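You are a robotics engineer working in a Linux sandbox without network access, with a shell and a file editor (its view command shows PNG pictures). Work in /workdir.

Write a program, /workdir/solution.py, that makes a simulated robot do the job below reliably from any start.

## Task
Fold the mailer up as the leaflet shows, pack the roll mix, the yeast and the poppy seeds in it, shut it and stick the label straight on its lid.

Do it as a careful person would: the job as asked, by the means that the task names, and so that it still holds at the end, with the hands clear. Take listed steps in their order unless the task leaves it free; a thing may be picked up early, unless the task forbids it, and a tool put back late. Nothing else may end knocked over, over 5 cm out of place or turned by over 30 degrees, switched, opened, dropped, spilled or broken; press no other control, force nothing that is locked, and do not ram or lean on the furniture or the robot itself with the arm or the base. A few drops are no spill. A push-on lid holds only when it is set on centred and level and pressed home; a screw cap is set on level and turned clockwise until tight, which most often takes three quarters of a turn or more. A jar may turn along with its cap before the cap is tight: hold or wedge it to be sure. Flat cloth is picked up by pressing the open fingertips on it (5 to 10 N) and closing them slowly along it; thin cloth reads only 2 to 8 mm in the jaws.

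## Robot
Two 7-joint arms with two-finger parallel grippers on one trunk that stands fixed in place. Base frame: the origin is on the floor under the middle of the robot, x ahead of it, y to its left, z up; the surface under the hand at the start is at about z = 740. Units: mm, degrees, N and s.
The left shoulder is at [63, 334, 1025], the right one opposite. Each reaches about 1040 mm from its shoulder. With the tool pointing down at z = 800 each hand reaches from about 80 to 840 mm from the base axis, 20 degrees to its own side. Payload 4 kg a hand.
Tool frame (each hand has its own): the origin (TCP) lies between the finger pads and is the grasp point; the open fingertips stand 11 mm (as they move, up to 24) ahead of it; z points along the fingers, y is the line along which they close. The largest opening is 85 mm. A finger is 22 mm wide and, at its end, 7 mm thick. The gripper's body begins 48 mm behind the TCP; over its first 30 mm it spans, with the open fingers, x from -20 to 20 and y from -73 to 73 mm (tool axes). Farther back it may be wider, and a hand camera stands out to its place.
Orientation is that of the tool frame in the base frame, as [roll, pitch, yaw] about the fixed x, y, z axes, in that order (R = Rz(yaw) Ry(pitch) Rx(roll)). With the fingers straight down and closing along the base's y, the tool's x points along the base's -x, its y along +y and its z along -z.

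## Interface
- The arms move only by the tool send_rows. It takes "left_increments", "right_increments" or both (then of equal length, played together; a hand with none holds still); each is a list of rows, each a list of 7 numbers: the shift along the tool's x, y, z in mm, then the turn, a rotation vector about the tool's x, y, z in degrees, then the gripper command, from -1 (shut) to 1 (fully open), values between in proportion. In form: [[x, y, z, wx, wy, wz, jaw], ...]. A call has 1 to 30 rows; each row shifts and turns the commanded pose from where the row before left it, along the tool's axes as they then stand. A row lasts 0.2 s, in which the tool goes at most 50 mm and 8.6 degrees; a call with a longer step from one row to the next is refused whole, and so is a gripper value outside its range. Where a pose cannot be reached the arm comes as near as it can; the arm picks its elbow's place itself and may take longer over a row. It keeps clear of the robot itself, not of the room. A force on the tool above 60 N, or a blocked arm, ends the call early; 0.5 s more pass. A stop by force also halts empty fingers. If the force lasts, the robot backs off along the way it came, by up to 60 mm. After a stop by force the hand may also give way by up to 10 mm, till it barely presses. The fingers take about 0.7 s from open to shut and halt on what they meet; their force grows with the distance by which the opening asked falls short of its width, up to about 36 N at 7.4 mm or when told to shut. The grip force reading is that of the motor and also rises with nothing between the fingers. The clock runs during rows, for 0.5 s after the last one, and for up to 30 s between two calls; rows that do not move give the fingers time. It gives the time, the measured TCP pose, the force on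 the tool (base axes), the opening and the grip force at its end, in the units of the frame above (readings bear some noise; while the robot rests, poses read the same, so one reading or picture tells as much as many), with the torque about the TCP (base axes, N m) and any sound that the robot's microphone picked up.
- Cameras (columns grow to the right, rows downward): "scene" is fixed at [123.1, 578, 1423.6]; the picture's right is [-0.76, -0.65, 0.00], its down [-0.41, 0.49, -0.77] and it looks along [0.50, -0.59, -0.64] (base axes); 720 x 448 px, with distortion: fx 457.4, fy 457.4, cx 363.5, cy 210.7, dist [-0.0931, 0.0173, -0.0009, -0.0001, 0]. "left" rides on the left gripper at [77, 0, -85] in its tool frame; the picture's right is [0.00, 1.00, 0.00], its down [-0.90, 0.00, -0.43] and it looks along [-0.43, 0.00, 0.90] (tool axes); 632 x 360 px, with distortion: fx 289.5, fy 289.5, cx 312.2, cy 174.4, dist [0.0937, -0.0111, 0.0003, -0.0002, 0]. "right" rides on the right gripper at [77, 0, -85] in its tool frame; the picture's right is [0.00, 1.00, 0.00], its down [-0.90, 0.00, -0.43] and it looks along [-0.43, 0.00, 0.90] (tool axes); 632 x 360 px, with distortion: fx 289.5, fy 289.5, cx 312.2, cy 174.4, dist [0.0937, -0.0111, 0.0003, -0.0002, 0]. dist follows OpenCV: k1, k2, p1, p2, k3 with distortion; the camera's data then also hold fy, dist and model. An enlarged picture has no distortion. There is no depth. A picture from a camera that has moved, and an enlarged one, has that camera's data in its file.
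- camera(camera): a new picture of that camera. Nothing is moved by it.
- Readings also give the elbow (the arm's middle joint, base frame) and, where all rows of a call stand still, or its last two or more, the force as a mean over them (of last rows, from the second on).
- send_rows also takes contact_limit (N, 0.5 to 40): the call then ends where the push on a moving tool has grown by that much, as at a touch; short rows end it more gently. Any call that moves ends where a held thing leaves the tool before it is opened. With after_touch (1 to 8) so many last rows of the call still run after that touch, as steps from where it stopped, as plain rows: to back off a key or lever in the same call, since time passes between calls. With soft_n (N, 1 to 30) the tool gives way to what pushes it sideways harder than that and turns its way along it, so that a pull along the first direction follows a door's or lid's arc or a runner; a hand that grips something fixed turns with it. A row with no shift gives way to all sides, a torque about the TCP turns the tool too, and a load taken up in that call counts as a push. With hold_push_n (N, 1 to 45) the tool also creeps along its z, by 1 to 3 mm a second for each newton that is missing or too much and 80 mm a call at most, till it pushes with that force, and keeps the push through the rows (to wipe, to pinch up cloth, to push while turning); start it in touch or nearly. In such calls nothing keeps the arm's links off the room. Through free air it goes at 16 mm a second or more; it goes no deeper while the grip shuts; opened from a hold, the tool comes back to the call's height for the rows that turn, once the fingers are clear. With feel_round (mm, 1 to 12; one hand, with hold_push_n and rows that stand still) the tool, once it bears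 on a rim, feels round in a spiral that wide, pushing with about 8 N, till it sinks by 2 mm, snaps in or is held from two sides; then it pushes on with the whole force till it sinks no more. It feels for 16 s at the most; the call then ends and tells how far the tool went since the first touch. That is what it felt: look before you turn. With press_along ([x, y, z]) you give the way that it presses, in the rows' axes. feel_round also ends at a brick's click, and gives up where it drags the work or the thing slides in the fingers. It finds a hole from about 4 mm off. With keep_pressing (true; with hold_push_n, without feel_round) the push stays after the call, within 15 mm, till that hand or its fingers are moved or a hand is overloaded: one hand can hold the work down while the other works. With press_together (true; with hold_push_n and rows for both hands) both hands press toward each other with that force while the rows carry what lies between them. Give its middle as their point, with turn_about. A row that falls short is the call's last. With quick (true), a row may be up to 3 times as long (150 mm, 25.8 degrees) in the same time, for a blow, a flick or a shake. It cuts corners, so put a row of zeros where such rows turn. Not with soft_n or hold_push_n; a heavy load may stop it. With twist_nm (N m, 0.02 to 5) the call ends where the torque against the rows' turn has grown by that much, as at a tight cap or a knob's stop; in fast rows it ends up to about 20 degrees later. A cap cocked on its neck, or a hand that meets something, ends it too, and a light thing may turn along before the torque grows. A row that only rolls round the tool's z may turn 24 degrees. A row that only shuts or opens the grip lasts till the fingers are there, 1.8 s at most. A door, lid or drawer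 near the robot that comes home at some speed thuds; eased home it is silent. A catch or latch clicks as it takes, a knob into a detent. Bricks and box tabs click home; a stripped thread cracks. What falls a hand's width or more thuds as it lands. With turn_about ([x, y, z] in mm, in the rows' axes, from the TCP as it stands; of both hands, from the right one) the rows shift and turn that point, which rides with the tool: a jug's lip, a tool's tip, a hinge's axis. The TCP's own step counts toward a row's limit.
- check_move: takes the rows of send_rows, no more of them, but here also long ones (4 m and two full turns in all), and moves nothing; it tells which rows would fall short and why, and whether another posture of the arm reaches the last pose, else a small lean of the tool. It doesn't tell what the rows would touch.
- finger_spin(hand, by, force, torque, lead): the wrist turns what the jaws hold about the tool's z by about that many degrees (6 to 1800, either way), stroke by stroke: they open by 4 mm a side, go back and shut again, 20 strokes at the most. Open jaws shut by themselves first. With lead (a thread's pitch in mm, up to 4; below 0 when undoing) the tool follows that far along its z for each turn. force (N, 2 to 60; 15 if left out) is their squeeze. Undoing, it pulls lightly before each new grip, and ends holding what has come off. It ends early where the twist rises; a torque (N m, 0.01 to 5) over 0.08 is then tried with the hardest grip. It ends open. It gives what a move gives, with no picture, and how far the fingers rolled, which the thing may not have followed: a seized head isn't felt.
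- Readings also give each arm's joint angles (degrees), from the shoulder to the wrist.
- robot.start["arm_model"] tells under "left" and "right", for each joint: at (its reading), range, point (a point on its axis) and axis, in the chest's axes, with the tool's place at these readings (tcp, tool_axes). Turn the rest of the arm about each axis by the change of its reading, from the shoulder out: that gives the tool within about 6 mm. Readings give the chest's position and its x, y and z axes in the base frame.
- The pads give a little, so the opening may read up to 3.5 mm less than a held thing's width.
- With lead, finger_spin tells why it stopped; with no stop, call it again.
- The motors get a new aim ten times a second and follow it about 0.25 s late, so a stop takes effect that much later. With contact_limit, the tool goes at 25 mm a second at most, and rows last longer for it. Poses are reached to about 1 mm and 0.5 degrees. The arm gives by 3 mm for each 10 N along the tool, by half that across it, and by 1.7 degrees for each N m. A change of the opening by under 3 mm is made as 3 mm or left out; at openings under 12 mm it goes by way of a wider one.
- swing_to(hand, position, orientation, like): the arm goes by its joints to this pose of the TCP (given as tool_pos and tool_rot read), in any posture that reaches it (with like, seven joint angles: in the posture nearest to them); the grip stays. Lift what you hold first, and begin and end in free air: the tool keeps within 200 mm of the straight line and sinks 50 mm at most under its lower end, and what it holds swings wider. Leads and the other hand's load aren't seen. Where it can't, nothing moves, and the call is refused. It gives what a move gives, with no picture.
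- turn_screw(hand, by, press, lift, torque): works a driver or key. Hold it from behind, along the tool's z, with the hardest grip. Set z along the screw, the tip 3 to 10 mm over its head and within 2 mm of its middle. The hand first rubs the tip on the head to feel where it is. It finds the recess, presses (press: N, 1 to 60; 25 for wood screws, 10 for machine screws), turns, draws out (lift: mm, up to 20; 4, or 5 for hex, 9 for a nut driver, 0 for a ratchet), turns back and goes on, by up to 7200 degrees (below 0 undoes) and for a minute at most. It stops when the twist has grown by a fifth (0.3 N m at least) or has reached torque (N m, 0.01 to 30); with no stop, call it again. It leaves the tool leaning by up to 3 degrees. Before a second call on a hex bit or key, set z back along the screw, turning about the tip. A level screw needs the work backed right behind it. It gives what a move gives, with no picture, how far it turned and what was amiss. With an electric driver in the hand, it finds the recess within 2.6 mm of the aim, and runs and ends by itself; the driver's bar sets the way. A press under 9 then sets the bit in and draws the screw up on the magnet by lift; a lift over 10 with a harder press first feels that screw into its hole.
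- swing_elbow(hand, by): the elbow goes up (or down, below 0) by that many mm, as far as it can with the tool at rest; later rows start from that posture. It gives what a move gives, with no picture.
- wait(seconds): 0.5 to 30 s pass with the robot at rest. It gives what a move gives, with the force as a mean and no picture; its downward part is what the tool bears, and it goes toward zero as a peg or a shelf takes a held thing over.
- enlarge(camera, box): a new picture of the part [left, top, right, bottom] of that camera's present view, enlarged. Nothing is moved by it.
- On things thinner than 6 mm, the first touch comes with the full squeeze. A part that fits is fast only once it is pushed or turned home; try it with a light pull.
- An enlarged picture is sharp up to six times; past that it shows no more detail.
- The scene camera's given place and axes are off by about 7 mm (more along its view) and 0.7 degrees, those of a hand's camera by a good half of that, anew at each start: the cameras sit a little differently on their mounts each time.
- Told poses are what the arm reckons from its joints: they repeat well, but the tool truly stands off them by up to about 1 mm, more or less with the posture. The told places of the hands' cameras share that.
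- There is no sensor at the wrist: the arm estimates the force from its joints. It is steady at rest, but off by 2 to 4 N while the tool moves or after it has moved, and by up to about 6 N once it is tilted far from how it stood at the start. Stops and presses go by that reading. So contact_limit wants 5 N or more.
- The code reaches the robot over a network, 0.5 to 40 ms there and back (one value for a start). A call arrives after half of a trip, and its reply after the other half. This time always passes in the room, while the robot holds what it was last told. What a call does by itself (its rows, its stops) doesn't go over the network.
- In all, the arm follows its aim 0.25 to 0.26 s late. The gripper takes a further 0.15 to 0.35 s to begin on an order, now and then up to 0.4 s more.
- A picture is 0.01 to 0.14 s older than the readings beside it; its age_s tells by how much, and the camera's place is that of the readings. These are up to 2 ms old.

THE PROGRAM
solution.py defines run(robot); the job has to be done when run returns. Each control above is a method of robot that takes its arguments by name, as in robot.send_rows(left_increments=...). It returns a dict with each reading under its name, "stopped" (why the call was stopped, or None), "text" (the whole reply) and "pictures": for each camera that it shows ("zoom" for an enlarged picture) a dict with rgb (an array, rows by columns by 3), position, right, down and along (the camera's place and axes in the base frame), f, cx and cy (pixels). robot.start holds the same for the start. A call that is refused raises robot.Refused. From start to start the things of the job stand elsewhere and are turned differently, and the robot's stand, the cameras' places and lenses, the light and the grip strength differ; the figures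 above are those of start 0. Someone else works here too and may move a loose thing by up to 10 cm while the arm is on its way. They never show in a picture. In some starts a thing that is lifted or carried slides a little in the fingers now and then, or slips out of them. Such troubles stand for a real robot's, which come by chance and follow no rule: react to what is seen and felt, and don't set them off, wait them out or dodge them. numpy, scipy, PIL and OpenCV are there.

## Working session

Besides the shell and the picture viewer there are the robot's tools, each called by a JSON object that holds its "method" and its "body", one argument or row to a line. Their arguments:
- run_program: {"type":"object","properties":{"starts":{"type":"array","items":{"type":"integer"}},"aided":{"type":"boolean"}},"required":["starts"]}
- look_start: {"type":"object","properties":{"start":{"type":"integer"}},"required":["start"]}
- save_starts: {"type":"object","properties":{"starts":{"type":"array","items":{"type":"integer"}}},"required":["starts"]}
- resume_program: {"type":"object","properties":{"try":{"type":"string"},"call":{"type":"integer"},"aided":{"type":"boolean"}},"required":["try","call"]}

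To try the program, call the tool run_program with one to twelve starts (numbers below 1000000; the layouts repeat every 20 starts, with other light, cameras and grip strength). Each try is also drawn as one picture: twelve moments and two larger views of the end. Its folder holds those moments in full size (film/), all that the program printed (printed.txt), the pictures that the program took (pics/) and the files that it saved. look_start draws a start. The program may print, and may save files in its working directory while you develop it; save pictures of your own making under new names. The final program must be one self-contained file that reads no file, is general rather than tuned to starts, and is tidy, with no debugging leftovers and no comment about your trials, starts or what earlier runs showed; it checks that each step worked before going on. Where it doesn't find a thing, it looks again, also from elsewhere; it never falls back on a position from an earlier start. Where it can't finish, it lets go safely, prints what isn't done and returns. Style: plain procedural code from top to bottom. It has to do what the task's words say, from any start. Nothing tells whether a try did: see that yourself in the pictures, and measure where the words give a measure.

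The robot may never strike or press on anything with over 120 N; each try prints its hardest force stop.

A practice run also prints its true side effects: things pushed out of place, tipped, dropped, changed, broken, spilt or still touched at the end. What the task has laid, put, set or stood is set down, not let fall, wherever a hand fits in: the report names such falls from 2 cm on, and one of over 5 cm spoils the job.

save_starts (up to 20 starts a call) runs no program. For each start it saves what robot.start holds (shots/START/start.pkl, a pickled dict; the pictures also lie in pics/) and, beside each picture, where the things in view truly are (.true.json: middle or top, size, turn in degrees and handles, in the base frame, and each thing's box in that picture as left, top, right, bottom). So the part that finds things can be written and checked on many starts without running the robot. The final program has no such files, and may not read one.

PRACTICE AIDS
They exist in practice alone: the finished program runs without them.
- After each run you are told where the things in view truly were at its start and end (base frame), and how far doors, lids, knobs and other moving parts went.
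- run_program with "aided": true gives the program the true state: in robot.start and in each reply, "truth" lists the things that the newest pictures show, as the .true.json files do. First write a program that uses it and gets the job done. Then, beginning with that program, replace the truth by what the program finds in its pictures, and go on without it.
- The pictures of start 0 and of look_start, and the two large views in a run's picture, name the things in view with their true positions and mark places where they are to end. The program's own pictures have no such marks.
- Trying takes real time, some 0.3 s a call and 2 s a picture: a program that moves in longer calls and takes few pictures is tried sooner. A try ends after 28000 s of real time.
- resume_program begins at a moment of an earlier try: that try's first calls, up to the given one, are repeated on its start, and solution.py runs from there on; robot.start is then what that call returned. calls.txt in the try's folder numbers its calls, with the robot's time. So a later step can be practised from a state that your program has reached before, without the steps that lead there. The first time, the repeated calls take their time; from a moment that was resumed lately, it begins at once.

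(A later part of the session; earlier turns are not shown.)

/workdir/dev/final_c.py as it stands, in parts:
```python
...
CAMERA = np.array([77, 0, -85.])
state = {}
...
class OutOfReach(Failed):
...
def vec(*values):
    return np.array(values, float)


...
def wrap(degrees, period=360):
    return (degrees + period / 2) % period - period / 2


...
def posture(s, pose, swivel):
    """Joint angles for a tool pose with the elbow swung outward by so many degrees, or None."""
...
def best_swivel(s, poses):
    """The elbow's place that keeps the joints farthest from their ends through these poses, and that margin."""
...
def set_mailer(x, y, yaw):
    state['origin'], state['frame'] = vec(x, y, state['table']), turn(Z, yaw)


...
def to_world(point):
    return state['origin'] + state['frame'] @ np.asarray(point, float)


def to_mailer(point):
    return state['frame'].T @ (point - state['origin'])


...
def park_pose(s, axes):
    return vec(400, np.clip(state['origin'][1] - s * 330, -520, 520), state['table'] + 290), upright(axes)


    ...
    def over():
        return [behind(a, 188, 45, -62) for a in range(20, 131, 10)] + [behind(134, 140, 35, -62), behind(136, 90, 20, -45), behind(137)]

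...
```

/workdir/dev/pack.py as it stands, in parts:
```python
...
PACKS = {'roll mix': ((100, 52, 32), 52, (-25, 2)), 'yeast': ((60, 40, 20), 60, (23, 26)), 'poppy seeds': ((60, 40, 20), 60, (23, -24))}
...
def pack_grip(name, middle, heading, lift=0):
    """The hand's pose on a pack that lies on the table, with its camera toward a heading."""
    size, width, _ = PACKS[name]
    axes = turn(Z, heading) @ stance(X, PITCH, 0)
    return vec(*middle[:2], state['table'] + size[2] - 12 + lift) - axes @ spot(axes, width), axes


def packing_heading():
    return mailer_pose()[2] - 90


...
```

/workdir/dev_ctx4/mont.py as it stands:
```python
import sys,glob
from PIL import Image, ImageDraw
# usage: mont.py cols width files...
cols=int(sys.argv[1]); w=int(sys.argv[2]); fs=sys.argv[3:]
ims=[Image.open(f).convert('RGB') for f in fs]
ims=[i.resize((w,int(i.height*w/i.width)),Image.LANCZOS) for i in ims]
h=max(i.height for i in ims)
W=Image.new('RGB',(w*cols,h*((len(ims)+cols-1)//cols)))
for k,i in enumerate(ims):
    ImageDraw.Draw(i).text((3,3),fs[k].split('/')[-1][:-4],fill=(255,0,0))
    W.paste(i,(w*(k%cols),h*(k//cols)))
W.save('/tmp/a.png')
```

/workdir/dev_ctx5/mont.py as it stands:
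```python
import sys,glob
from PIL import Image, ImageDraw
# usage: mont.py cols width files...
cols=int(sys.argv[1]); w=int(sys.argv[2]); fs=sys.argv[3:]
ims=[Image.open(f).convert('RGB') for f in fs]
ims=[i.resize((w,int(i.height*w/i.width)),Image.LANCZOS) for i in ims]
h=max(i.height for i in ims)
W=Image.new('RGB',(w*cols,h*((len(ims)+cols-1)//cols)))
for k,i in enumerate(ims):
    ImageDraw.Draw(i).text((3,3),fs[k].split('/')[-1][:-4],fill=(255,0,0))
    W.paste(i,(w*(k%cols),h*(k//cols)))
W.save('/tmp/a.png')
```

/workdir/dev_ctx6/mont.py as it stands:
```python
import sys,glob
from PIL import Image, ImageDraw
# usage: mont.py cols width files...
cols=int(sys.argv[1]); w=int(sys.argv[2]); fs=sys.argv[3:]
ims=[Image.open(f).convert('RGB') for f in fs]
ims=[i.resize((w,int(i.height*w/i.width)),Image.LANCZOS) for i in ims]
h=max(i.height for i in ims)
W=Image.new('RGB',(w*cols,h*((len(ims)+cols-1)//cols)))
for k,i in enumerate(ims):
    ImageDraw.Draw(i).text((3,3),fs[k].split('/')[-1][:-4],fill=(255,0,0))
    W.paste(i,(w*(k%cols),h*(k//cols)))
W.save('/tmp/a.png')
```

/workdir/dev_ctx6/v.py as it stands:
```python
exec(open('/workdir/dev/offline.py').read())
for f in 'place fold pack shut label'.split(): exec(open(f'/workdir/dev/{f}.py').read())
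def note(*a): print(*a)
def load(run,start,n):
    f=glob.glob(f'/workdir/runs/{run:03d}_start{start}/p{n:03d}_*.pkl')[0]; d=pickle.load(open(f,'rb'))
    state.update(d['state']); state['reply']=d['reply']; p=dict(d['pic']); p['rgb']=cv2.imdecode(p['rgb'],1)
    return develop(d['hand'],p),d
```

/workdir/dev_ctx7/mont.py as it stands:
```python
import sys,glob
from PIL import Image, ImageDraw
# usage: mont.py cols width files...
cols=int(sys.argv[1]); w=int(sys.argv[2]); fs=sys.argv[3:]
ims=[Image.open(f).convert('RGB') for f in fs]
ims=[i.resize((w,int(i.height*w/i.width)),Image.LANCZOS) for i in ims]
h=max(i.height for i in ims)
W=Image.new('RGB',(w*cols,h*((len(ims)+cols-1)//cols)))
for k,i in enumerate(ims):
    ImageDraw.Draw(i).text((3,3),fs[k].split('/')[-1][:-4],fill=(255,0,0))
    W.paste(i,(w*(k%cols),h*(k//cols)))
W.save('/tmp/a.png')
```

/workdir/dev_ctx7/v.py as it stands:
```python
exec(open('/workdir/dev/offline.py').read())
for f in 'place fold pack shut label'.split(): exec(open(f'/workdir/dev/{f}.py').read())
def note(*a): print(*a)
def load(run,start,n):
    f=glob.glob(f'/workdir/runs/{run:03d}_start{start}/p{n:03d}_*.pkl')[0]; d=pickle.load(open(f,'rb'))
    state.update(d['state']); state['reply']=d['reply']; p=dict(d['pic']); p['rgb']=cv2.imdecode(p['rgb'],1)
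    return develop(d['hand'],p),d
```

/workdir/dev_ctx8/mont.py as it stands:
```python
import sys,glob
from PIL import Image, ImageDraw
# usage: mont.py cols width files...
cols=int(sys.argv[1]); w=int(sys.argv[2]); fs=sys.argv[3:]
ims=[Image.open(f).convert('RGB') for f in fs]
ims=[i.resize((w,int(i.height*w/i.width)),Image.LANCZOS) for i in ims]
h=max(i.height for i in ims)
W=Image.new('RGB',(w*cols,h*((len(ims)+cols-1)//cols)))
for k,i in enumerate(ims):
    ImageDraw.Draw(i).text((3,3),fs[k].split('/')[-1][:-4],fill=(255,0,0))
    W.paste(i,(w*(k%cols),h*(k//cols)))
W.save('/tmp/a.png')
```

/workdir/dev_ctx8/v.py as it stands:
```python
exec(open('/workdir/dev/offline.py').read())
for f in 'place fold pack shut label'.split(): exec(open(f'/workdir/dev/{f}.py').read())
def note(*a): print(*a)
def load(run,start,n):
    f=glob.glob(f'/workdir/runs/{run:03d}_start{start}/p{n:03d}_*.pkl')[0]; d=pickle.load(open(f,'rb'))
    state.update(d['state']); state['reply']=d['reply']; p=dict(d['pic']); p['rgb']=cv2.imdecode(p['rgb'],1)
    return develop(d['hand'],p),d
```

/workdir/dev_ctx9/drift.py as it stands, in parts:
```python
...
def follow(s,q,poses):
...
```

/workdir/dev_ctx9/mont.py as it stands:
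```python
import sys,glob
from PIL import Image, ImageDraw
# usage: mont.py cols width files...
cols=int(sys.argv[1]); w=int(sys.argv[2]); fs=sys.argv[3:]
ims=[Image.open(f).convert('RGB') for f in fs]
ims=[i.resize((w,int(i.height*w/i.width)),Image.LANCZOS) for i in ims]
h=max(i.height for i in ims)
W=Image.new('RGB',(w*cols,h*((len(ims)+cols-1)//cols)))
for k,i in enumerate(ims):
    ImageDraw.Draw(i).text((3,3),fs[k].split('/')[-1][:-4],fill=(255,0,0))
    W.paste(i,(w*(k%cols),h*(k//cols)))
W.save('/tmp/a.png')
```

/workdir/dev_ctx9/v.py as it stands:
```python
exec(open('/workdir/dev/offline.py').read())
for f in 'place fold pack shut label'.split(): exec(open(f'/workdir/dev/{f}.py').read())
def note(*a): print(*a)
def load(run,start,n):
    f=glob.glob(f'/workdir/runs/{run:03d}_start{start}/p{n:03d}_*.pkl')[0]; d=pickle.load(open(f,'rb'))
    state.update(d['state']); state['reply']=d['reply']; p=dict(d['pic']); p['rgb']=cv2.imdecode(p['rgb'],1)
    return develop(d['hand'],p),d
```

{"method": "run_program", "body": {
  "starts": [255,256,257,258,259,274,268,261]
}}

```text
start 255: the program ran to its end; ended at 1327 s after 753 calls; force stops 0; side effects: none; picture: runs/068_start255/film.png
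truly, at the start (base frame, mm): mailer middle [541.0, 14.0, 741.0], turned -128.0 degrees; roll mix middle [515.0, 408.0, 756.0], turned -106.0 degrees; mailer inside top [544.0, 12.0, 743.0], turned -128.0 degrees; yeast middle [506.0, 255.0, 750.0], turned 150.0 degrees; poppy seeds middle [396.0, 237.0, 750.0], turned -56.0 degrees; label middle [644.0, -306.0, 815.0], turned -70.0 degrees; mailer left front ear middle [548.0, 163.0, 741.0], turned to -0.0 degrees (shut 90.0, open 0.0); mailer right outer wall middle [462.0, -86.0, 741.0], turned to -0.0 degrees (shut 90.0, open 0.0); mailer right wall top middle [442.0, -111.0, 741.0], turned to 0.0 degrees (shut 90.0, open 0.0); mailer right inner wall middle [422.0, -136.0, 741.0], turned to 0.0 degrees (shut 90.0, open 0.0); mailer right front ear middle [398.0, -27.0, 741.0], turned to -0.0 degrees (shut 90.0, open 0.0); mailer left inner wall middle [659.0, 165.0, 741.0], turned to 0.0 degrees (shut 90.0, open 0.0); mailer right back ear middle [534.0, -135.0, 741.0], turned to 0.0 degrees (shut 90.0, open 0.0); mailer left wall top middle [640.0, 140.0, 741.0], turned to 0.0 degrees (shut 90.0, open 0.0); mailer left outer wall middle [620.0, 114.0, 741.0], turned to -0.0 degrees (shut 90.0, open 0.0); mailer front wall middle [472.0, 69.0, 741.0], turned to 0.0 degrees (shut 90.0, open 0.0)
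truly, at the end (base frame, mm): label middle [563.0, 65.0, 799.0], turned -93.0 degrees; mailer right wall top middle [556.0, -6.0, 800.0], turned to 88.8 degrees (shut 90.0, open 0.0); mailer left wall top middle [568.0, 184.0, 800.0], turned to 86.0 degrees (shut 90.0, open 0.0); mailer right outer wall middle [556.0, -9.0, 771.0], turned to 89.5 degrees (shut 90.0, open 0.0); label feeder middle [677.0, -294.0, 777.0], turned -70.0 degrees; mailer left outer wall middle [568.0, 187.0, 771.0], turned to 89.5 degrees (shut 90.0, open 0.0); mailer right inner wall middle [557.0, -2.0, 771.0], turned to 90.4 degrees (shut 90.0, open 0.0); mailer right lid wing middle [557.0, 4.0, 776.0], turned to 95.0 degrees (shut 90.0, open 0.0); mailer left inner wall middle [568.0, 180.0, 771.0], turned to 93.3 degrees (shut 90.0, open 0.0); mailer left lid wing middle [568.0, 173.0, 776.0], turned to 96.7 degrees (shut 90.0, open 0.0); mailer front wall middle [503.0, 93.0, 770.0], turned to 89.6 degrees (shut 90.0, open 0.0); mailer lid middle [563.0, 89.0, 797.0], turned to 91.5 degrees (shut 90.0, open 0.0); mailer tuck flap middle [506.0, 92.0, 769.0], turned to 88.0 degrees (shut 90.0, open 0.0)
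truly, parts that move: mailer left front ear turns from 90 (shut) to 0 (open) degrees: -0 at the start, -35.9 to 120.7 on the way, 89.5 at the end; mailer right outer wall turns from 90 (shut) to 0 (open) degrees: -0 at the start, -0.1 to 91.1 on the way, 89.5 at the end; mailer right wall top turns from 90 (shut) to 0 (open) degrees: 0 at the start, -2.6 to 91.9 on the way, 88.8 at the end; mailer right inner wall turns from 90 (shut) to 0 (open) degrees: 0 at the start, 0 to 140.5 on the way, 90.4 at the end; mailer right front ear turns from 90 (shut) to 0 (open) degrees: -0 at the start, -35.9 to 121.6 on the way, 89.5 at the end; mailer left inner wall turns from 90 (shut) to 0 (open) degrees: 0 at the start, 0 to 140.3 on the way, 93.3 at the end; mailer right back ear turns from 90 (shut) to 0 (open) degrees: 0 at the start, -61.5 to 121.9 on the way, 89.5 at the end; mailer left wall top turns from 90 (shut) to 0 (open) degrees: 0 at the start, -3.2 to 86.9 on the way, 86 at the end
The mailer is folded, packed, shut and labelled.

start 256: the program ran to its end; ended at 1158 s after 719 calls; force stops 0; side effects: none; picture: runs/068_start256/film.png
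truly, at the start (base frame, mm): mailer middle [467.0, -2.0, 741.0], turned -58.0 degrees; roll mix middle [642.0, 319.0, 756.0], turned 34.0 degrees; mailer inside top [470.0, 0.0, 743.0], turned -58.0 degrees; yeast middle [411.0, 258.0, 750.0], turned -2.0 degrees; poppy seeds middle [495.0, 279.0, 750.0], turned -175.0 degrees; label middle [632.0, -314.0, 815.0], turned -64.0 degrees; mailer front wall middle [392.0, -48.0, 741.0], turned to 0.0 degrees (shut 90.0, open 0.0); mailer right front ear middle [457.0, -151.0, 741.0], turned to -0.0 degrees (shut 90.0, open 0.0); mailer right outer wall middle [534.0, -110.0, 741.0], turned to -0.0 degrees (shut 90.0, open 0.0); mailer right wall top middle [551.0, -138.0, 741.0], turned to 0.0 degrees (shut 90.0, open 0.0); mailer right inner wall middle [568.0, -165.0, 741.0], turned to 0.0 degrees (shut 90.0, open 0.0); mailer back wall middle [542.0, 44.0, 741.0], turned to -0.0 degrees (shut 90.0, open 0.0); mailer right back ear middle [604.0, -59.0, 741.0], turned to 0.0 degrees (shut 90.0, open 0.0); mailer left back ear middle [477.0, 147.0, 741.0], turned to 0.0 degrees (shut 90.0, open 0.0); mailer left lid wing middle [559.0, 183.0, 741.0], turned to 0.0 degrees (shut 90.0, open 0.0); mailer left inner wall middle [366.0, 161.0, 741.0], turned to 0.0 degrees (shut 90.0, open 0.0)
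truly, at the end (base frame, mm): mailer middle [423.0, -28.0, 741.0], turned -87.0 degrees; roll mix middle [423.0, 21.0, 759.0], turned 3.0 degrees; mailer inside top [427.0, -27.0, 743.0], turned -87.0 degrees; yeast middle [452.0, -51.0, 753.0], turned -87.0 degrees; poppy seeds middle [388.0, -47.0, 764.0], turned -87.0 degrees; label middle [632.0, -314.0, 815.0], turned -64.0 degrees; mailer left lid wing middle [479.0, 84.0, 858.0], turned to 0.0 degrees (shut 90.0, open 0.0); mailer right lid wing middle [490.0, -133.0, 858.0], turned to 0.2 degrees (shut 90.0, open 0.0); mailer left wall top middle [419.0, 68.0, 800.0], turned to 85.8 degrees (shut 90.0, open 0.0); mailer right wall top middle [428.0, -123.0, 800.0], turned to 86.5 degrees (shut 90.0, open 0.0); mailer left outer wall middle [419.0, 71.0, 771.0], turned to 89.5 degrees (shut 90.0, open 0.0); mailer tuck flap middle [486.0, -25.0, 940.0], turned to 1.4 degrees (shut 90.0, open 0.0); mailer right outer wall middle [428.0, -126.0, 771.0], turned to 89.5 degrees (shut 90.0, open 0.0); mailer right front ear middle [395.0, -124.0, 770.0], turned to 89.5 degrees (shut 90.0, open 0.0); mailer left front ear middle [386.0, 66.0, 770.0], turned to 89.5 degrees (shut 90.0, open 0.0); mailer left inner wall middle [419.0, 64.0, 771.0], turned to 93.5 degrees (shut 90.0, open 0.0)
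truly, parts that move: mailer front wall turns from 90 (shut) to 0 (open) degrees: 0 at the start, 0 to 150.5 on the way, 89.3 at the end; mailer right front ear turns from 90 (shut) to 0 (open) degrees: -0 at the start, -37 to 121.1 on the way, 89.5 at the end; mailer right outer wall turns from 90 (shut) to 0 (open) degrees: -0 at the start, -0.2 to 90.5 on the way, 89.5 at the end; mailer right wall top turns from 90 (shut) to 0 (open) degrees: 0 at the start, -3 to 87.5 on the way, 86.5 at the end; mailer right inner wall turns from 90 (shut) to 0 (open) degrees: 0 at the start, 0 to 140.4 on the way, 92.8 at the end; mailer back wall turns from 90 (shut) to 0 (open) degrees: -0 at the start, -0 to 157 on the way, 89.3 at the end; mailer right back ear turns from 90 (shut) to 0 (open) degrees: 0 at the start, -60.8 to 120.8 on the way, 89.5 at the end; mailer left back ear turns from 90 (shut) to 0 (open) degrees: 0 at the start, -60.8 to 122.6 on the way, 89.5 at the end
Could not pack the poppy seeds: the left hand cannot reach a pose.
The left hand could not be taken clear: the left hand cannot reach a pose.
Could not pack the poppy seeds: the poppy seeds is not found.
Could not pack the poppy seeds: the poppy seeds cannot be put into the tray.
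Could not pack the poppy seeds: the poppy seeds cannot be put into the tray.
Not done: pack the poppy seeds; fold the left wing; fold the tuck flap; fold the right wing; shut the lid; bring the box into place for the label; lay the label on the lid; press the label on straight.

start 257: the program ran to its end; ended at 1309 s after 720 calls; force stops 0; side effects: none; picture: runs/068_start257/film.png
truly, at the start (base frame, mm): mailer middle [517.0, 136.0, 741.0], turned -119.0 degrees; roll mix middle [695.0, 354.0, 756.0], turned 153.0 degrees; mailer inside top [520.0, 134.0, 743.0], turned -119.0 degrees; yeast middle [446.0, 372.0, 750.0], turned 118.0 degrees; poppy seeds middle [540.0, 435.0, 750.0], turned 178.0 degrees; label middle [746.0, -303.0, 815.0], turned -103.0 degrees; mailer right inner wall middle [423.0, -31.0, 741.0], turned to 0.0 degrees (shut 90.0, open 0.0); mailer right wall top middle [438.0, -4.0, 741.0], turned to 0.0 degrees (shut 90.0, open 0.0); mailer right outer wall middle [454.0, 25.0, 741.0], turned to -0.0 degrees (shut 90.0, open 0.0); mailer right back ear middle [533.0, -12.0, 741.0], turned to 0.0 degrees (shut 90.0, open 0.0); mailer right front ear middle [382.0, 73.0, 741.0], turned to -0.0 degrees (shut 90.0, open 0.0); mailer right lid wing middle [617.0, -45.0, 741.0], turned to 0.0 degrees (shut 90.0, open 0.0); mailer back wall middle [594.0, 93.0, 741.0], turned to -0.0 degrees (shut 90.0, open 0.0); mailer front wall middle [440.0, 179.0, 741.0], turned to 0.0 degrees (shut 90.0, open 0.0); mailer lid middle [669.0, 50.0, 741.0], turned to -0.0 degrees (shut 90.0, open 0.0); mailer left front ear middle [500.0, 284.0, 741.0], turned to -0.0 degrees (shut 90.0, open 0.0)
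truly, at the end (base frame, mm): label middle [562.0, 74.0, 799.0], turned -92.0 degrees; mailer left wall top middle [564.0, 193.0, 800.0], turned to 79.6 degrees (shut 90.0, open 0.0); mailer right wall top middle [562.0, 3.0, 800.0], turned to 83.1 degrees (shut 90.0, open 0.0); mailer left outer wall middle [564.0, 197.0, 771.0], turned to 89.6 degrees (shut 90.0, open 0.0); mailer right outer wall middle [562.0, 0.0, 771.0], turned to 89.6 degrees (shut 90.0, open 0.0); mailer right inner wall middle [562.0, 7.0, 772.0], turned to 96.2 degrees (shut 90.0, open 0.0); mailer left inner wall middle [564.0, 190.0, 772.0], turned to 99.5 degrees (shut 90.0, open 0.0); mailer right lid wing middle [562.0, 12.0, 776.0], turned to 91.9 degrees (shut 90.0, open 0.0); mailer left lid wing middle [565.0, 183.0, 776.0], turned to 95.5 degrees (shut 90.0, open 0.0); mailer front wall middle [504.0, 99.0, 770.0], turned to 89.4 degrees (shut 90.0, open 0.0); mailer tuck flap middle [507.0, 99.0, 769.0], turned to 88.0 degrees (shut 90.0, open 0.0); mailer lid middle [564.0, 98.0, 797.0], turned to 91.5 degrees (shut 90.0, open 0.0)
truly, parts that move: mailer right inner wall turns from 90 (shut) to 0 (open) degrees: 0 at the start, 0 to 140.3 on the way, 96.2 at the end; mailer right wall top turns from 90 (shut) to 0 (open) degrees: 0 at the start, -2.7 to 83.8 on the way, 83.1 at the end; mailer right outer wall turns from 90 (shut) to 0 (open) degrees: -0 at the start, -0.2 to 91 on the way, 89.6 at the end; mailer right back ear turns from 90 (shut) to 0 (open) degrees: 0 at the start, -60 to 122.5 on the way, 89.5 at the end; mailer right front ear turns from 90 (shut) to 0 (open) degrees: -0 at the start, -31 to 124.9 on the way, 89.5 at the end; mailer right lid wing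 turns from 90 (shut) to 0 (open) degrees: 0 at the start, -0.2 to 160.8 on the way, 91.9 at the end; mailer back wall turns from 90 (shut) to 0 (open) degrees: -0 at the start, -0 to 156.6 on the way, 90.8 at the end; mailer front wall turns from 90 (shut) to 0 (open) degrees: 0 at the start, 0 to 149 on the way, 89.4 at the end
The mailer is folded, packed, shut and labelled.

start 258: the program ran to its end; ended at 1311 s after 722 calls; force stops 0; side effects: none; picture: runs/068_start258/film.png
truly, at the start (base frame, mm): mailer middle [527.0, 25.0, 741.0], turned -52.0 degrees; roll mix middle [589.0, 316.0, 756.0], turned 113.0 degrees; mailer inside top [530.0, 27.0, 743.0], turned -52.0 degrees; yeast middle [478.0, 312.0, 750.0], turned -149.0 degrees; poppy seeds middle [683.0, 390.0, 750.0], turned -107.0 degrees; label middle [508.0, -294.0, 815.0], turned -111.0 degrees; mailer left lid wing middle [598.0, 219.0, 741.0], turned to 0.0 degrees (shut 90.0, open 0.0); mailer front wall middle [458.0, -29.0, 741.0], turned to 0.0 degrees (shut 90.0, open 0.0); mailer left back ear middle [520.0, 174.0, 741.0], turned to 0.0 degrees (shut 90.0, open 0.0); mailer left front ear middle [384.0, 66.0, 741.0], turned to -0.0 degrees (shut 90.0, open 0.0); mailer left inner wall middle [409.0, 176.0, 741.0], turned to 0.0 degrees (shut 90.0, open 0.0); mailer left wall top middle [428.0, 151.0, 741.0], turned to 0.0 degrees (shut 90.0, open 0.0); mailer right front ear middle [534.0, -124.0, 741.0], turned to -0.0 degrees (shut 90.0, open 0.0); mailer left outer wall middle [448.0, 125.0, 741.0], turned to -0.0 degrees (shut 90.0, open 0.0); mailer lid middle [664.0, 133.0, 741.0], turned to -0.0 degrees (shut 90.0, open 0.0); mailer right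 outer wall middle [606.0, -75.0, 741.0], turned to -0.0 degrees (shut 90.0, open 0.0)
truly, at the end (base frame, mm): label middle [563.0, 86.0, 799.0], turned -88.0 degrees; label feeder middle [541.0, -306.0, 777.0], turned -111.0 degrees; mailer left wall top middle [555.0, 205.0, 800.0], turned to 87.0 degrees (shut 90.0, open 0.0); mailer right wall top middle [564.0, 15.0, 800.0], turned to 85.2 degrees (shut 90.0, open 0.0); mailer left outer wall middle [555.0, 209.0, 771.0], turned to 89.5 degrees (shut 90.0, open 0.0); mailer right outer wall middle [564.0, 12.0, 771.0], turned to 89.5 degrees (shut 90.0, open 0.0); mailer left inner wall middle [555.0, 201.0, 771.0], turned to 92.2 degrees (shut 90.0, open 0.0); mailer right inner wall middle [564.0, 19.0, 772.0], turned to 94.1 degrees (shut 90.0, open 0.0); mailer left lid wing middle [556.0, 195.0, 776.0], turned to 95.8 degrees (shut 90.0, open 0.0); mailer right lid wing middle [564.0, 26.0, 776.0], turned to 96.7 degrees (shut 90.0, open 0.0); mailer front wall middle [500.0, 107.0, 770.0], turned to 89.4 degrees (shut 90.0, open 0.0); mailer tuck flap middle [503.0, 108.0, 769.0], turned to 88.0 degrees (shut 90.0, open 0.0); mailer lid middle [560.0, 110.0, 797.0], turned to 91.5 degrees (shut 90.0, open 0.0)
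truly, parts that move: mailer left lid wing turns from 90 (shut) to 0 (open) degrees: 0 at the start, 0 to 161 on the way, 95.8 at the end; mailer front wall turns from 90 (shut) to 0 (open) degrees: 0 at the start, 0 to 149.3 on the way, 89.4 at the end; mailer left back ear turns from 90 (shut) to 0 (open) degrees: 0 at the start, -61.6 to 123.8 on the way, 89.5 at the end; mailer left front ear turns from 90 (shut) to 0 (open) degrees: -0 at the start, -31.7 to 123.1 on the way, 89.5 at the end; mailer left inner wall turns from 90 (shut) to 0 (open) degrees: 0 at the start, 0 to 140.6 on the way, 92.2 at the end; mailer left wall top turns from 90 (shut) to 0 (open) degrees: 0 at the start, -2.7 to 88.1 on the way, 87 at the end; mailer right front ear turns from 90 (shut) to 0 (open) degrees: -0 at the start, -31.7 to 119.3 on the way, 89.5 at the end; mailer left outer wall turns from 90 (shut) to 0 (open) degrees: -0 at the start, -0 to 90.5 on the way, 89.5 at the end
The mailer is folded, packed, shut and labelled.

start 259: the program ran to its end; ended at 1333 s after 775 calls; force stops 0; side effects: none; picture: runs/068_start259/film.png
truly, at the start (base frame, mm): mailer middle [467.0, -36.0, 741.0], turned -71.0 degrees; roll mix middle [693.0, 252.0, 756.0], turned 54.0 degrees; mailer inside top [471.0, -35.0, 743.0], turned -71.0 degrees; yeast middle [496.0, 253.0, 750.0], turned 176.0 degrees; poppy seeds middle [422.0, 330.0, 750.0], turned 132.0 degrees; label middle [653.0, -350.0, 815.0], turned -62.0 degrees; mailer right outer wall middle [509.0, -156.0, 741.0], turned to -0.0 degrees (shut 90.0, open 0.0); mailer right wall top middle [520.0, -187.0, 741.0], turned to 0.0 degrees (shut 90.0, open 0.0); mailer right back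 ear middle [589.0, -121.0, 741.0], turned to 0.0 degrees (shut 90.0, open 0.0); mailer right inner wall middle [531.0, -217.0, 741.0], turned to 0.0 degrees (shut 90.0, open 0.0); mailer right front ear middle [425.0, -179.0, 741.0], turned to -0.0 degrees (shut 90.0, open 0.0); mailer back wall middle [550.0, -7.0, 741.0], turned to -0.0 degrees (shut 90.0, open 0.0); mailer left inner wall middle [403.0, 145.0, 741.0], turned to 0.0 degrees (shut 90.0, open 0.0); mailer left back ear middle [508.0, 107.0, 741.0], turned to 0.0 degrees (shut 90.0, open 0.0); mailer right lid wing middle [669.0, -80.0, 741.0], turned to 0.0 degrees (shut 90.0, open 0.0); mailer front wall middle [384.0, -65.0, 741.0], turned to 0.0 degrees (shut 90.0, open 0.0)
truly, at the end (base frame, mm): label middle [558.0, 51.0, 799.0], turned -87.0 degrees; mailer left wall top middle [556.0, 170.0, 800.0], turned to 86.9 degrees (shut 90.0, open 0.0); mailer right wall top middle [564.0, -20.0, 800.0], turned to 81.9 degrees (shut 90.0, open 0.0); mailer left outer wall middle [555.0, 173.0, 771.0], turned to 89.5 degrees (shut 90.0, open 0.0); mailer right outer wall middle [564.0, -23.0, 771.0], turned to 89.6 degrees (shut 90.0, open 0.0); mailer left inner wall middle [556.0, 166.0, 771.0], turned to 92.4 degrees (shut 90.0, open 0.0); mailer right inner wall middle [564.0, -16.0, 772.0], turned to 97.3 degrees (shut 90.0, open 0.0); mailer right lid wing middle [564.0, -10.0, 776.0], turned to 96.4 degrees (shut 90.0, open 0.0); label feeder middle [684.0, -333.0, 777.0], turned -62.0 degrees; mailer front wall middle [501.0, 72.0, 770.0], turned to 89.5 degrees (shut 90.0, open 0.0); mailer tuck flap middle [504.0, 73.0, 769.0], turned to 88.0 degrees (shut 90.0, open 0.0); mailer lid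 middle [561.0, 75.0, 797.0], turned to 91.5 degrees (shut 90.0, open 0.0)
truly, parts that move: mailer right outer wall turns from 90 (shut) to 0 (open) degrees: -0 at the start, -0.2 to 90.5 on the way, 89.6 at the end; mailer right wall top turns from 90 (shut) to 0 (open) degrees: 0 at the start, -2.7 to 83.4 on the way, 81.9 at the end; mailer right back ear turns from 90 (shut) to 0 (open) degrees: 0 at the start, -61.7 to 123.6 on the way, 89.5 at the end; mailer right inner wall turns from 90 (shut) to 0 (open) degrees: 0 at the start, 0 to 140.2 on the way, 97.3 at the end; mailer right front ear turns from 90 (shut) to 0 (open) degrees: -0 at the start, -36.9 to 121.5 on the way, 89.5 at the end; mailer back wall turns from 90 (shut) to 0 (open) degrees: -0 at the start, -0 to 157.3 on the way, 90.8 at the end; mailer left inner wall turns from 90 (shut) to 0 (open) degrees: 0 at the start, 0 to 140.8 on the way, 92.4 at the end; mailer left back ear turns from 90 (shut) to 0 (open) degrees: 0 at the start, -61.7 to 126.1 on the way, 89.5 at the end
The mailer is folded, packed, shut and labelled.

start 274: the program ran to its end; ended at 1398 s after 799 calls; force stops 0; side effects: none; picture: runs/068_start274/film.png
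truly, at the start (base frame, mm): mailer middle [512.0, -156.0, 741.0], turned 18.0 degrees; roll mix middle [608.0, 203.0, 756.0], turned 115.0 degrees; mailer inside top [511.0, -152.0, 743.0], turned 18.0 degrees; yeast middle [358.0, 250.0, 750.0], turned -129.0 degrees; poppy seeds middle [554.0, 329.0, 750.0], turned 77.0 degrees; label middle [448.0, -391.0, 815.0], turned -106.0 degrees; mailer front wall middle [540.0, -239.0, 741.0], turned to 0.0 degrees (shut 90.0, open 0.0); mailer back wall middle [484.0, -72.0, 741.0], turned to -0.0 degrees (shut 90.0, open 0.0); mailer left outer wall middle [391.0, -196.0, 741.0], turned to -0.0 degrees (shut 90.0, open 0.0); mailer right outer wall middle [633.0, -115.0, 741.0], turned to -0.0 degrees (shut 90.0, open 0.0); mailer left front ear middle [424.0, -276.0, 741.0], turned to -0.0 degrees (shut 90.0, open 0.0); mailer right front ear middle [654.0, -199.0, 741.0], turned to -0.0 degrees (shut 90.0, open 0.0); mailer tuck flap middle [430.0, 88.0, 741.0], turned to -0.0 degrees (shut 90.0, open 0.0); mailer right lid wing middle [559.0, 45.0, 741.0], turned to 0.0 degrees (shut 90.0, open 0.0); mailer left back ear middle [370.0, -112.0, 741.0], turned to 0.0 degrees (shut 90.0, open 0.0); mailer left wall top middle [360.0, -206.0, 741.0], turned to 0.0 degrees (shut 90.0, open 0.0)
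truly, at the end (base frame, mm): label middle [559.0, 57.0, 799.0], turned -84.0 degrees; label feeder middle [482.0, -401.0, 777.0], turned -106.0 degrees; mailer left wall top middle [551.0, 176.0, 799.0], turned to 90.7 degrees (shut 90.0, open 0.0); mailer right wall top middle [568.0, -14.0, 800.0], turned to 84.4 degrees (shut 90.0, open 0.0); mailer left outer wall middle [550.0, 179.0, 771.0], turned to 89.5 degrees (shut 90.0, open 0.0); mailer left inner wall middle [551.0, 172.0, 771.0], turned to 88.6 degrees (shut 90.0, open 0.0); mailer right outer wall middle [568.0, -17.0, 771.0], turned to 89.5 degrees (shut 90.0, open 0.0); mailer left lid wing middle [552.0, 165.0, 776.0], turned to 96.4 degrees (shut 90.0, open 0.0); mailer right inner wall middle [567.0, -10.0, 772.0], turned to 94.9 degrees (shut 90.0, open 0.0); mailer right lid wing middle [567.0, -3.0, 776.0], turned to 96.2 degrees (shut 90.0, open 0.0); mailer front wall middle [500.0, 76.0, 770.0], turned to 89.6 degrees (shut 90.0, open 0.0); mailer tuck flap middle [503.0, 76.0, 769.0], turned to 88.0 degrees (shut 90.0, open 0.0); mailer lid middle [560.0, 81.0, 797.0], turned to 91.5 degrees (shut 90.0, open 0.0)
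truly, parts that move: mailer front wall turns from 90 (shut) to 0 (open) degrees: 0 at the start, 0 to 148.8 on the way, 89.6 at the end; mailer back wall turns from 90 (shut) to 0 (open) degrees: -0 at the start, -0 to 157.7 on the way, 90.8 at the end; mailer left outer wall turns from 90 (shut) to 0 (open) degrees: -0 at the start, -0 to 90.5 on the way, 89.5 at the end; mailer right outer wall turns from 90 (shut) to 0 (open) degrees: -0 at the start, -0.1 to 90.5 on the way, 89.5 at the end; mailer left front ear turns from 90 (shut) to 0 (open) degrees: -0 at the start, -29.6 to 127 on the way, 89.5 at the end; mailer right front ear turns from 90 (shut) to 0 (open) degrees: -0 at the start, -29.6 to 120.1 on the way, 89.5 at the end; mailer tuck flap turns from 90 (shut) to 0 (open) degrees: -0 at the start, -0 to 120.4 on the way, 88 at the end; mailer right lid wing turns from 90 (shut) to 0 (open) degrees: 0 at the start, -1 to 162.2 on the way, 96.2 at the end
The mailer is folded, packed, shut and labelled.

start 268: the program ran to its end; ended at 1385 s after 795 calls; force stops 0; side effects: none; picture: runs/068_start268/film.png
truly, at the start (base frame, mm): mailer middle [541.0, 52.0, 741.0], turned 141.0 degrees; roll mix middle [550.0, 260.0, 756.0], turned -107.0 degrees; mailer inside top [539.0, 49.0, 743.0], turned 141.0 degrees; yeast middle [423.0, 306.0, 750.0], turned 62.0 degrees; poppy seeds middle [513.0, 451.0, 750.0], turned -94.0 degrees; label middle [474.0, -325.0, 815.0], turned -91.0 degrees; mailer lid middle [433.0, -84.0, 741.0], turned to -0.0 degrees (shut 90.0, open 0.0); mailer back wall middle [486.0, -17.0, 741.0], turned to -0.0 degrees (shut 90.0, open 0.0); mailer left lid wing middle [516.0, -153.0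, 741.0], turned to 0.0 degrees (shut 90.0, open 0.0); mailer tuck flap middle [381.0, -149.0, 741.0], turned to -0.0 degrees (shut 90.0, open 0.0); mailer right lid wing middle [347.0, -17.0, 741.0], turned to 0.0 degrees (shut 90.0, open 0.0); mailer left back ear middle [582.0, -91.0, 741.0], turned to 0.0 degrees (shut 90.0, open 0.0); mailer right back ear middle [393.0, 60.0, 741.0], turned to 0.0 degrees (shut 90.0, open 0.0); mailer left outer wall middle [641.0, -27.0, 741.0], turned to -0.0 degrees (shut 90.0, open 0.0); mailer right outer wall middle [442.0, 132.0, 741.0], turned to -0.0 degrees (shut 90.0, open 0.0); mailer left wall top middle [666.0, -47.0, 741.0], turned to 0.0 degrees (shut 90.0, open 0.0)
truly, at the end (base frame, mm): label middle [563.0, 50.0, 799.0], turned -92.0 degrees; label feeder middle [509.0, -325.0, 777.0], turned -91.0 degrees; mailer right wall top middle [559.0, -21.0, 800.0], turned to 88.4 degrees (shut 90.0, open 0.0); mailer left wall top middle [568.0, 169.0, 800.0], turned to 81.4 degrees (shut 90.0, open 0.0); mailer right outer wall middle [559.0, -25.0, 771.0], turned to 89.5 degrees (shut 90.0, open 0.0); mailer left outer wall middle [568.0, 172.0, 771.0], turned to 89.6 degrees (shut 90.0, open 0.0); mailer right inner wall middle [559.0, -17.0, 771.0], turned to 90.9 degrees (shut 90.0, open 0.0); mailer right lid wing middle [560.0, -11.0, 776.0], turned to 96.1 degrees (shut 90.0, open 0.0); mailer left inner wall middle [567.0, 165.0, 772.0], turned to 97.9 degrees (shut 90.0, open 0.0); mailer left lid wing middle [568.0, 158.0, 776.0], turned to 96.6 degrees (shut 90.0, open 0.0); mailer front wall middle [504.0, 77.0, 770.0], turned to 89.4 degrees (shut 90.0, open 0.0); mailer lid middle [564.0, 74.0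, 797.0], turned to 91.5 degrees (shut 90.0, open 0.0); mailer tuck flap middle [507.0, 76.0, 769.0], turned to 88.0 degrees (shut 90.0, open 0.0)
truly, parts that move: mailer lid turns from 90 (shut) to 0 (open) degrees: -0 at the start, -6 to 91.5 on the way, 91.5 at the end; mailer back wall turns from 90 (shut) to 0 (open) degrees: -0 at the start, -0 to 156.5 on the way, 90.8 at the end; mailer left lid wing turns from 90 (shut) to 0 (open) degrees: 0 at the start, 0 to 163.5 on the way, 96.6 at the end; mailer tuck flap turns from 90 (shut) to 0 (open) degrees: -0 at the start, -0 to 126.3 on the way, 88 at the end; mailer right lid wing turns from 90 (shut) to 0 (open) degrees: 0 at the start, -0.3 to 164.5 on the way, 96.1 at the end; mailer left back ear turns from 90 (shut) to 0 (open) degrees: 0 at the start, -59.4 to 125.2 on the way, 89.5 at the end; mailer right back ear turns from 90 (shut) to 0 (open) degrees: 0 at the start, -59.4 to 125.1 on the way, 89.5 at the end; mailer left outer wall turns from 90 (shut) to 0 (open) degrees: -0 at the start, -0 to 90.5 on the way, 89.6 at the end
The mailer is folded, packed, shut and labelled.

start 261: the program ran to its end; ended at 1603 s after 876 calls; force stops 0; side effects: none; picture: runs/068_start261/film.png
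truly, at the start (base frame, mm): mailer middle [401.0, 102.0, 741.0], turned -104.0 degrees; roll mix middle [614.0, 396.0, 756.0], turned -65.0 degrees; mailer inside top [405.0, 101.0, 743.0], turned -104.0 degrees; yeast middle [407.0, 440.0, 750.0], turned -83.0 degrees; poppy seeds middle [559.0, 270.0, 750.0], turned 98.0 degrees; label middle [534.0, -235.0, 815.0], turned -78.0 degrees; mailer left inner wall middle [446.0, 289.0, 741.0], turned to 0.0 degrees (shut 90.0, open 0.0); mailer right outer wall middle [370.0, -21.0, 741.0], turned to -0.0 degrees (shut 90.0, open 0.0); mailer right wall top middle [363.0, -53.0, 741.0], turned to 0.0 degrees (shut 90.0, open 0.0); mailer right front ear middle [288.0, 5.0, 741.0], turned to -0.0 degrees (shut 90.0, open 0.0); mailer right back ear middle [456.0, -36.0, 741.0], turned to 0.0 degrees (shut 90.0, open 0.0); mailer left wall top middle [439.0, 258.0, 741.0], turned to 0.0 degrees (shut 90.0, open 0.0); mailer right inner wall middle [355.0, -84.0, 741.0], turned to 0.0 degrees (shut 90.0, open 0.0); mailer front wall middle [315.0, 123.0, 741.0], turned to 0.0 degrees (shut 90.0, open 0.0); mailer back wall middle [486.0, 81.0, 741.0], turned to -0.0 degrees (shut 90.0, open 0.0); mailer left outer wall middle [431.0, 226.0, 741.0], turned to -0.0 degrees (shut 90.0, open 0.0)
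truly, at the end (base frame, mm): label middle [556.0, 145.0, 799.0], turned -105.0 degrees; label feeder middle [568.0, -228.0, 777.0], turned -78.0 degrees; mailer right wall top middle [540.0, 76.0, 800.0], turned to 86.3 degrees (shut 90.0, open 0.0); mailer left wall top middle [591.0, 259.0, 800.0], turned to 85.9 degrees (shut 90.0, open 0.0); mailer right outer wall middle [540.0, 72.0, 771.0], turned to 89.5 degrees (shut 90.0, open 0.0); mailer right inner wall middle [541.0, 79.0, 771.0], turned to 93.0 degrees (shut 90.0, open 0.0); mailer left outer wall middle [592.0, 262.0, 771.0], turned to 89.5 degrees (shut 90.0, open 0.0); mailer right lid wing middle [543.0, 85.0, 776.0], turned to 95.0 degrees (shut 90.0, open 0.0); mailer left inner wall middle [590.0, 255.0, 771.0], turned to 93.3 degrees (shut 90.0, open 0.0); mailer lid middle [567.0, 167.0, 797.0], turned to 91.5 degrees (shut 90.0, open 0.0); mailer front wall middle [509.0, 183.0, 770.0], turned to 89.6 degrees (shut 90.0, open 0.0); mailer tuck flap middle [512.0, 182.0, 769.0], turned to 88.0 degrees (shut 90.0, open 0.0)
truly, parts that move: mailer left inner wall turns from 90 (shut) to 0 (open) degrees: 0 at the start, 0 to 140.3 on the way, 93.3 at the end; mailer right outer wall turns from 90 (shut) to 0 (open) degrees: -0 at the start, -0.1 to 90.5 on the way, 89.5 at the end; mailer right wall top turns from 90 (shut) to 0 (open) degrees: 0 at the start, -2.8 to 89 on the way, 86.3 at the end; mailer right front ear turns from 90 (shut) to 0 (open) degrees: -0 at the start, -35.7 to 122.8 on the way, 89.5 at the end; mailer right back ear turns from 90 (shut) to 0 (open) degrees: 0 at the start, -60.7 to 122.1 on the way, 89.5 at the end; mailer left wall top turns from 90 (shut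) to 0 (open) degrees: 0 at the start, -2.8 to 86.9 on the way, 85.9 at the end; mailer right inner wall turns from 90 (shut) to 0 (open) degrees: 0 at the start, 0 to 140.3 on the way, 93 at the end; mailer front wall turns from 90 (shut) to 0 (open) degrees: 0 at the start, 0 to 150.3 on the way, 89.6 at the end
Could not pack the roll mix: it found no way there; nothing moved.
Could not shut the lid: the lid does not stay shut.
Could not shut the lid: the lid does not stay shut.
Could not bring the box into place for the label: the box is not where the label can be laid on it.
The mailer is folded, packed, shut and labelled.
```

```bash
cd /workdir/runs; for s in 256 261; do ls 068_start$s/pics/*.png | xargs -n1 basename | sort -n | tail -n +28 | tr '\n' ' ' | sed 's/.png//g; s/_left/L/g; s/_right/R/g'; echo; echo; done; ls 068_start256/film 068_start261/film | tr '\n' ' '; cmp ../solution.py ../dev/final_c.py && echo same
```

```text
247R 262R 267R 327L 331L 335L 339L 345L 348L 357L 365R 376L 426R 431L 436L 439L 445R 453L 460R 473L 483R 487L 492R 496L 501L 504L 511R 518L 523R 527L 533L 536L 542R 555R 559L 563L 568L 572L 576L 583L 594R 598L 602L 606L 610L 614L 618L 623L 628L 633L 637L 642L 646L 651L 655L 660L 665L 670L 674L 679L 683L 688L 697R 702L 707L 711L 716L 720L 725L 729L 734L 738L 744L 748L 753L 757L 762L 766L 771L 

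253R 268R 274R 339L 343L 347L 355R 369R 382L 433R 437L 449R 453L 458L 462L 468R 475L 482R 494L 503R 507L 513R 517L 522L 525L 531R 539L 544R 548L 553L 556L 562R 570L 577R 589L 601L 610L 623R 637R 642R 655R 660R 686R 697L 709R 735R 738R 750L 761R 787R 791R 797R 804R 810L 817L 825R 832R 839R 845L 849L 854R 866L 870L 886L 890L 930L 934L 

068_start256/film: 00_0s.png 01_48s.png 02_91s.png 03_131s.png 04_189s.png 05_266s.png 06_378s.png 07_524s.png 08_732s.png 09_857s.png 10_1004s.png 11_1158s.png  068_start261/film: 00_0s.png 01_52s.png 02_128s.png 03_182s.png 04_265s.png 05_369s.png 06_582s.png 07_801s.png 08_988s.png 09_1153s.png 10_1418s.png 11_1603s.png same
```

```bash
cd /workdir/runs/068_start256/pics; python3 ../../../dev/mont.py 4 400 518_left.png 523_right.png 527_left.png 533_left.png 536_left.png 542_right.png 555_right.png 559_left.png 563_left.png 583_left.png 594_right.png 598_left.png 602_left.png 618_left.png 628_left.png 771_left.png; python3 - <<'E'
L=[l.split() for l in open('../calls.txt')]
t=[float(l[1]) for l in L]
f=lambda a,b:' '.join(f"{i+1}:{round(t[i]-t[i-1],1)}"+('' if L[i][3]=='send_rows' else L[i][3][:3]) for i in range(a,b))
print(t[480],f(480,570))
E
```

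```text
812.5 481:2.1 482:1.0 483:0.0cam 484:3.7 485:0.9 486:0.0cam 487:2.2 488:0.9 489:3.9 490:0.8 491:0.9 492:0.0cam 493:5.4 494:0.7 495:0.8 496:0.7 497:0.7 498:2.5 499:1.4 500:2.0 501:1.9 502:2.9 503:1.8 504:1.7 505:0.1cam 506:0.9 507:1.5 508:0.9 509:0.1cam 510:1.0 511:1.3 512:1.0 513:0.0cam 514:1.1 515:2.0 516:1.0 517:0.0cam 518:1.1 519:1.7 520:0.9 521:0.1cam 522:1.1 523:2.0 524:1.0 525:0.0cam 526:1.1 527:3.8 528:3.0 529:15.7swi 530:3.1 531:1.7 532:0.0cam 533:2.3 534:1.3 535:4.5 536:2.2 537:2.5 538:0.9 539:1.0 540:1.8 541:1.7 542:0.0cam 543:1.0 544:2.1 545:1.7 546:0.0cam 547:1.1 548:1.5 549:0.9 550:0.0cam 551:1.2 552:2.0 553:1.0 554:0.0cam 555:1.1 556:1.7 557:1.0 558:0.0cam 559:1.1 560:2.5 561:1.6 562:0.1cam 563:1.1 564:3.6 565:1.7 566:0.1cam 567:2.8 568:1.1swi 569:4.1 570:0.9
```

View /tmp/a.png

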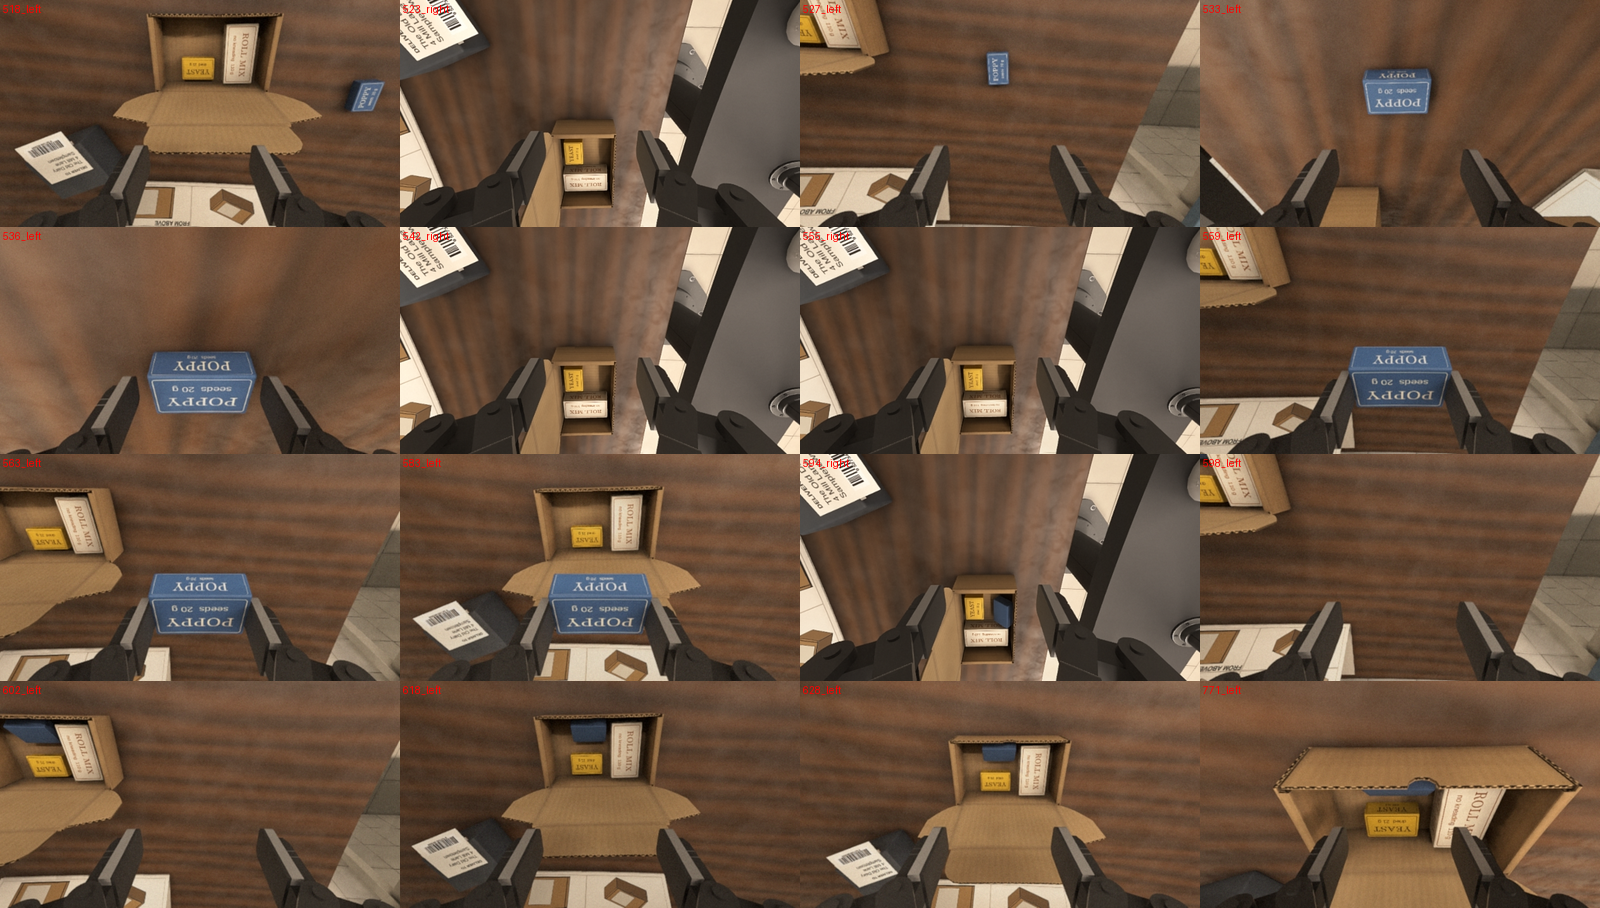

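```bash
cd /workdir; cat > /tmp/e.py <<'E'
__name__='x'
exec(open('/workdir/dev/drift.py').read())
state.update(table=740.)
for n in (496,501,504,518,527,533,536,559):
    p=pic(f'/workdir/runs/068_start256/pics/{n}_left.png'); R=p['axes']@CAMAX.T; print(n,(p['position']-R@CAMERA),round(np.degrees(np.arctan2(R[1,0],R[0,0]))))
set_mailer(423,-28,-87)
p=pic(f'/workdir/runs/068_start256/pics/536_left.png'); R=p['axes']@CAMAX.T; tcp=p['position']-R@CAMERA; h=np.degrees(np.arctan2(R[1,0],R[0,0])); place=vec(*tcp[:2],0)
name='poppy seeds'; home=packing_heading(); u,v=PACKS[name][2]
for heading in (home+wrap(h-home),home+wrap(h-home)+180):
    lies=to_mailer(place); aside, beside = to_world([min(lies[0], -290), lies[1], 0]), to_world([-290, 30, 0])
    route=[pack_grip(name, place, heading, 40)] + [pack_grip(name, aside + (beside - aside) * k, heading + (home - heading) * k, 40) for k in np.linspace(0, 1, 6)]
    poses=[pack_grip(name,place,heading)]+route; over=[pack_grip(name,to_world([a,v,0]),home,74) for a in (-190,-80,u)]+[pack_grip(name,to_world([u,v,0]),home,3)]
    pk=park_pose(-1,poses[0][1]); sw=best_swivel(-1,[pk]+poses); print('heading',heading,home,lies,'plan',best_swivel(-1,poses),sw,'with over',best_swivel(-1,[pk]+poses+over))
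    q=posture(-1,pk,sw[0]); print(q)
    for p in poses[::3]+[poses[-1]]+over:
        q,e=follow(-1,q,[p]); print('  ',q,e)
for sw in (-20,0,20,40,60): print(sw,posture(-1,over[-1],sw),posture(-1,poses[-1],sw))
E
python3 /tmp/e.py
```

```text
Traceback (most recent call last):
  File "/tmp/e.py", line 5, in <module>
    p=pic(f'/workdir/runs/068_start256/pics/{n}_left.png'); R=p['axes']@CAMAX.T; print(n,(p['position']-R@CAMERA),round(np.degrees(np.arctan2(R[1,0],R[0,0]))))
  File "<string>", line 36, in pic
  File "<string>", line 109, in develop
  File "<string>", line 77, in in_camera
KeyError: 'mount'
```

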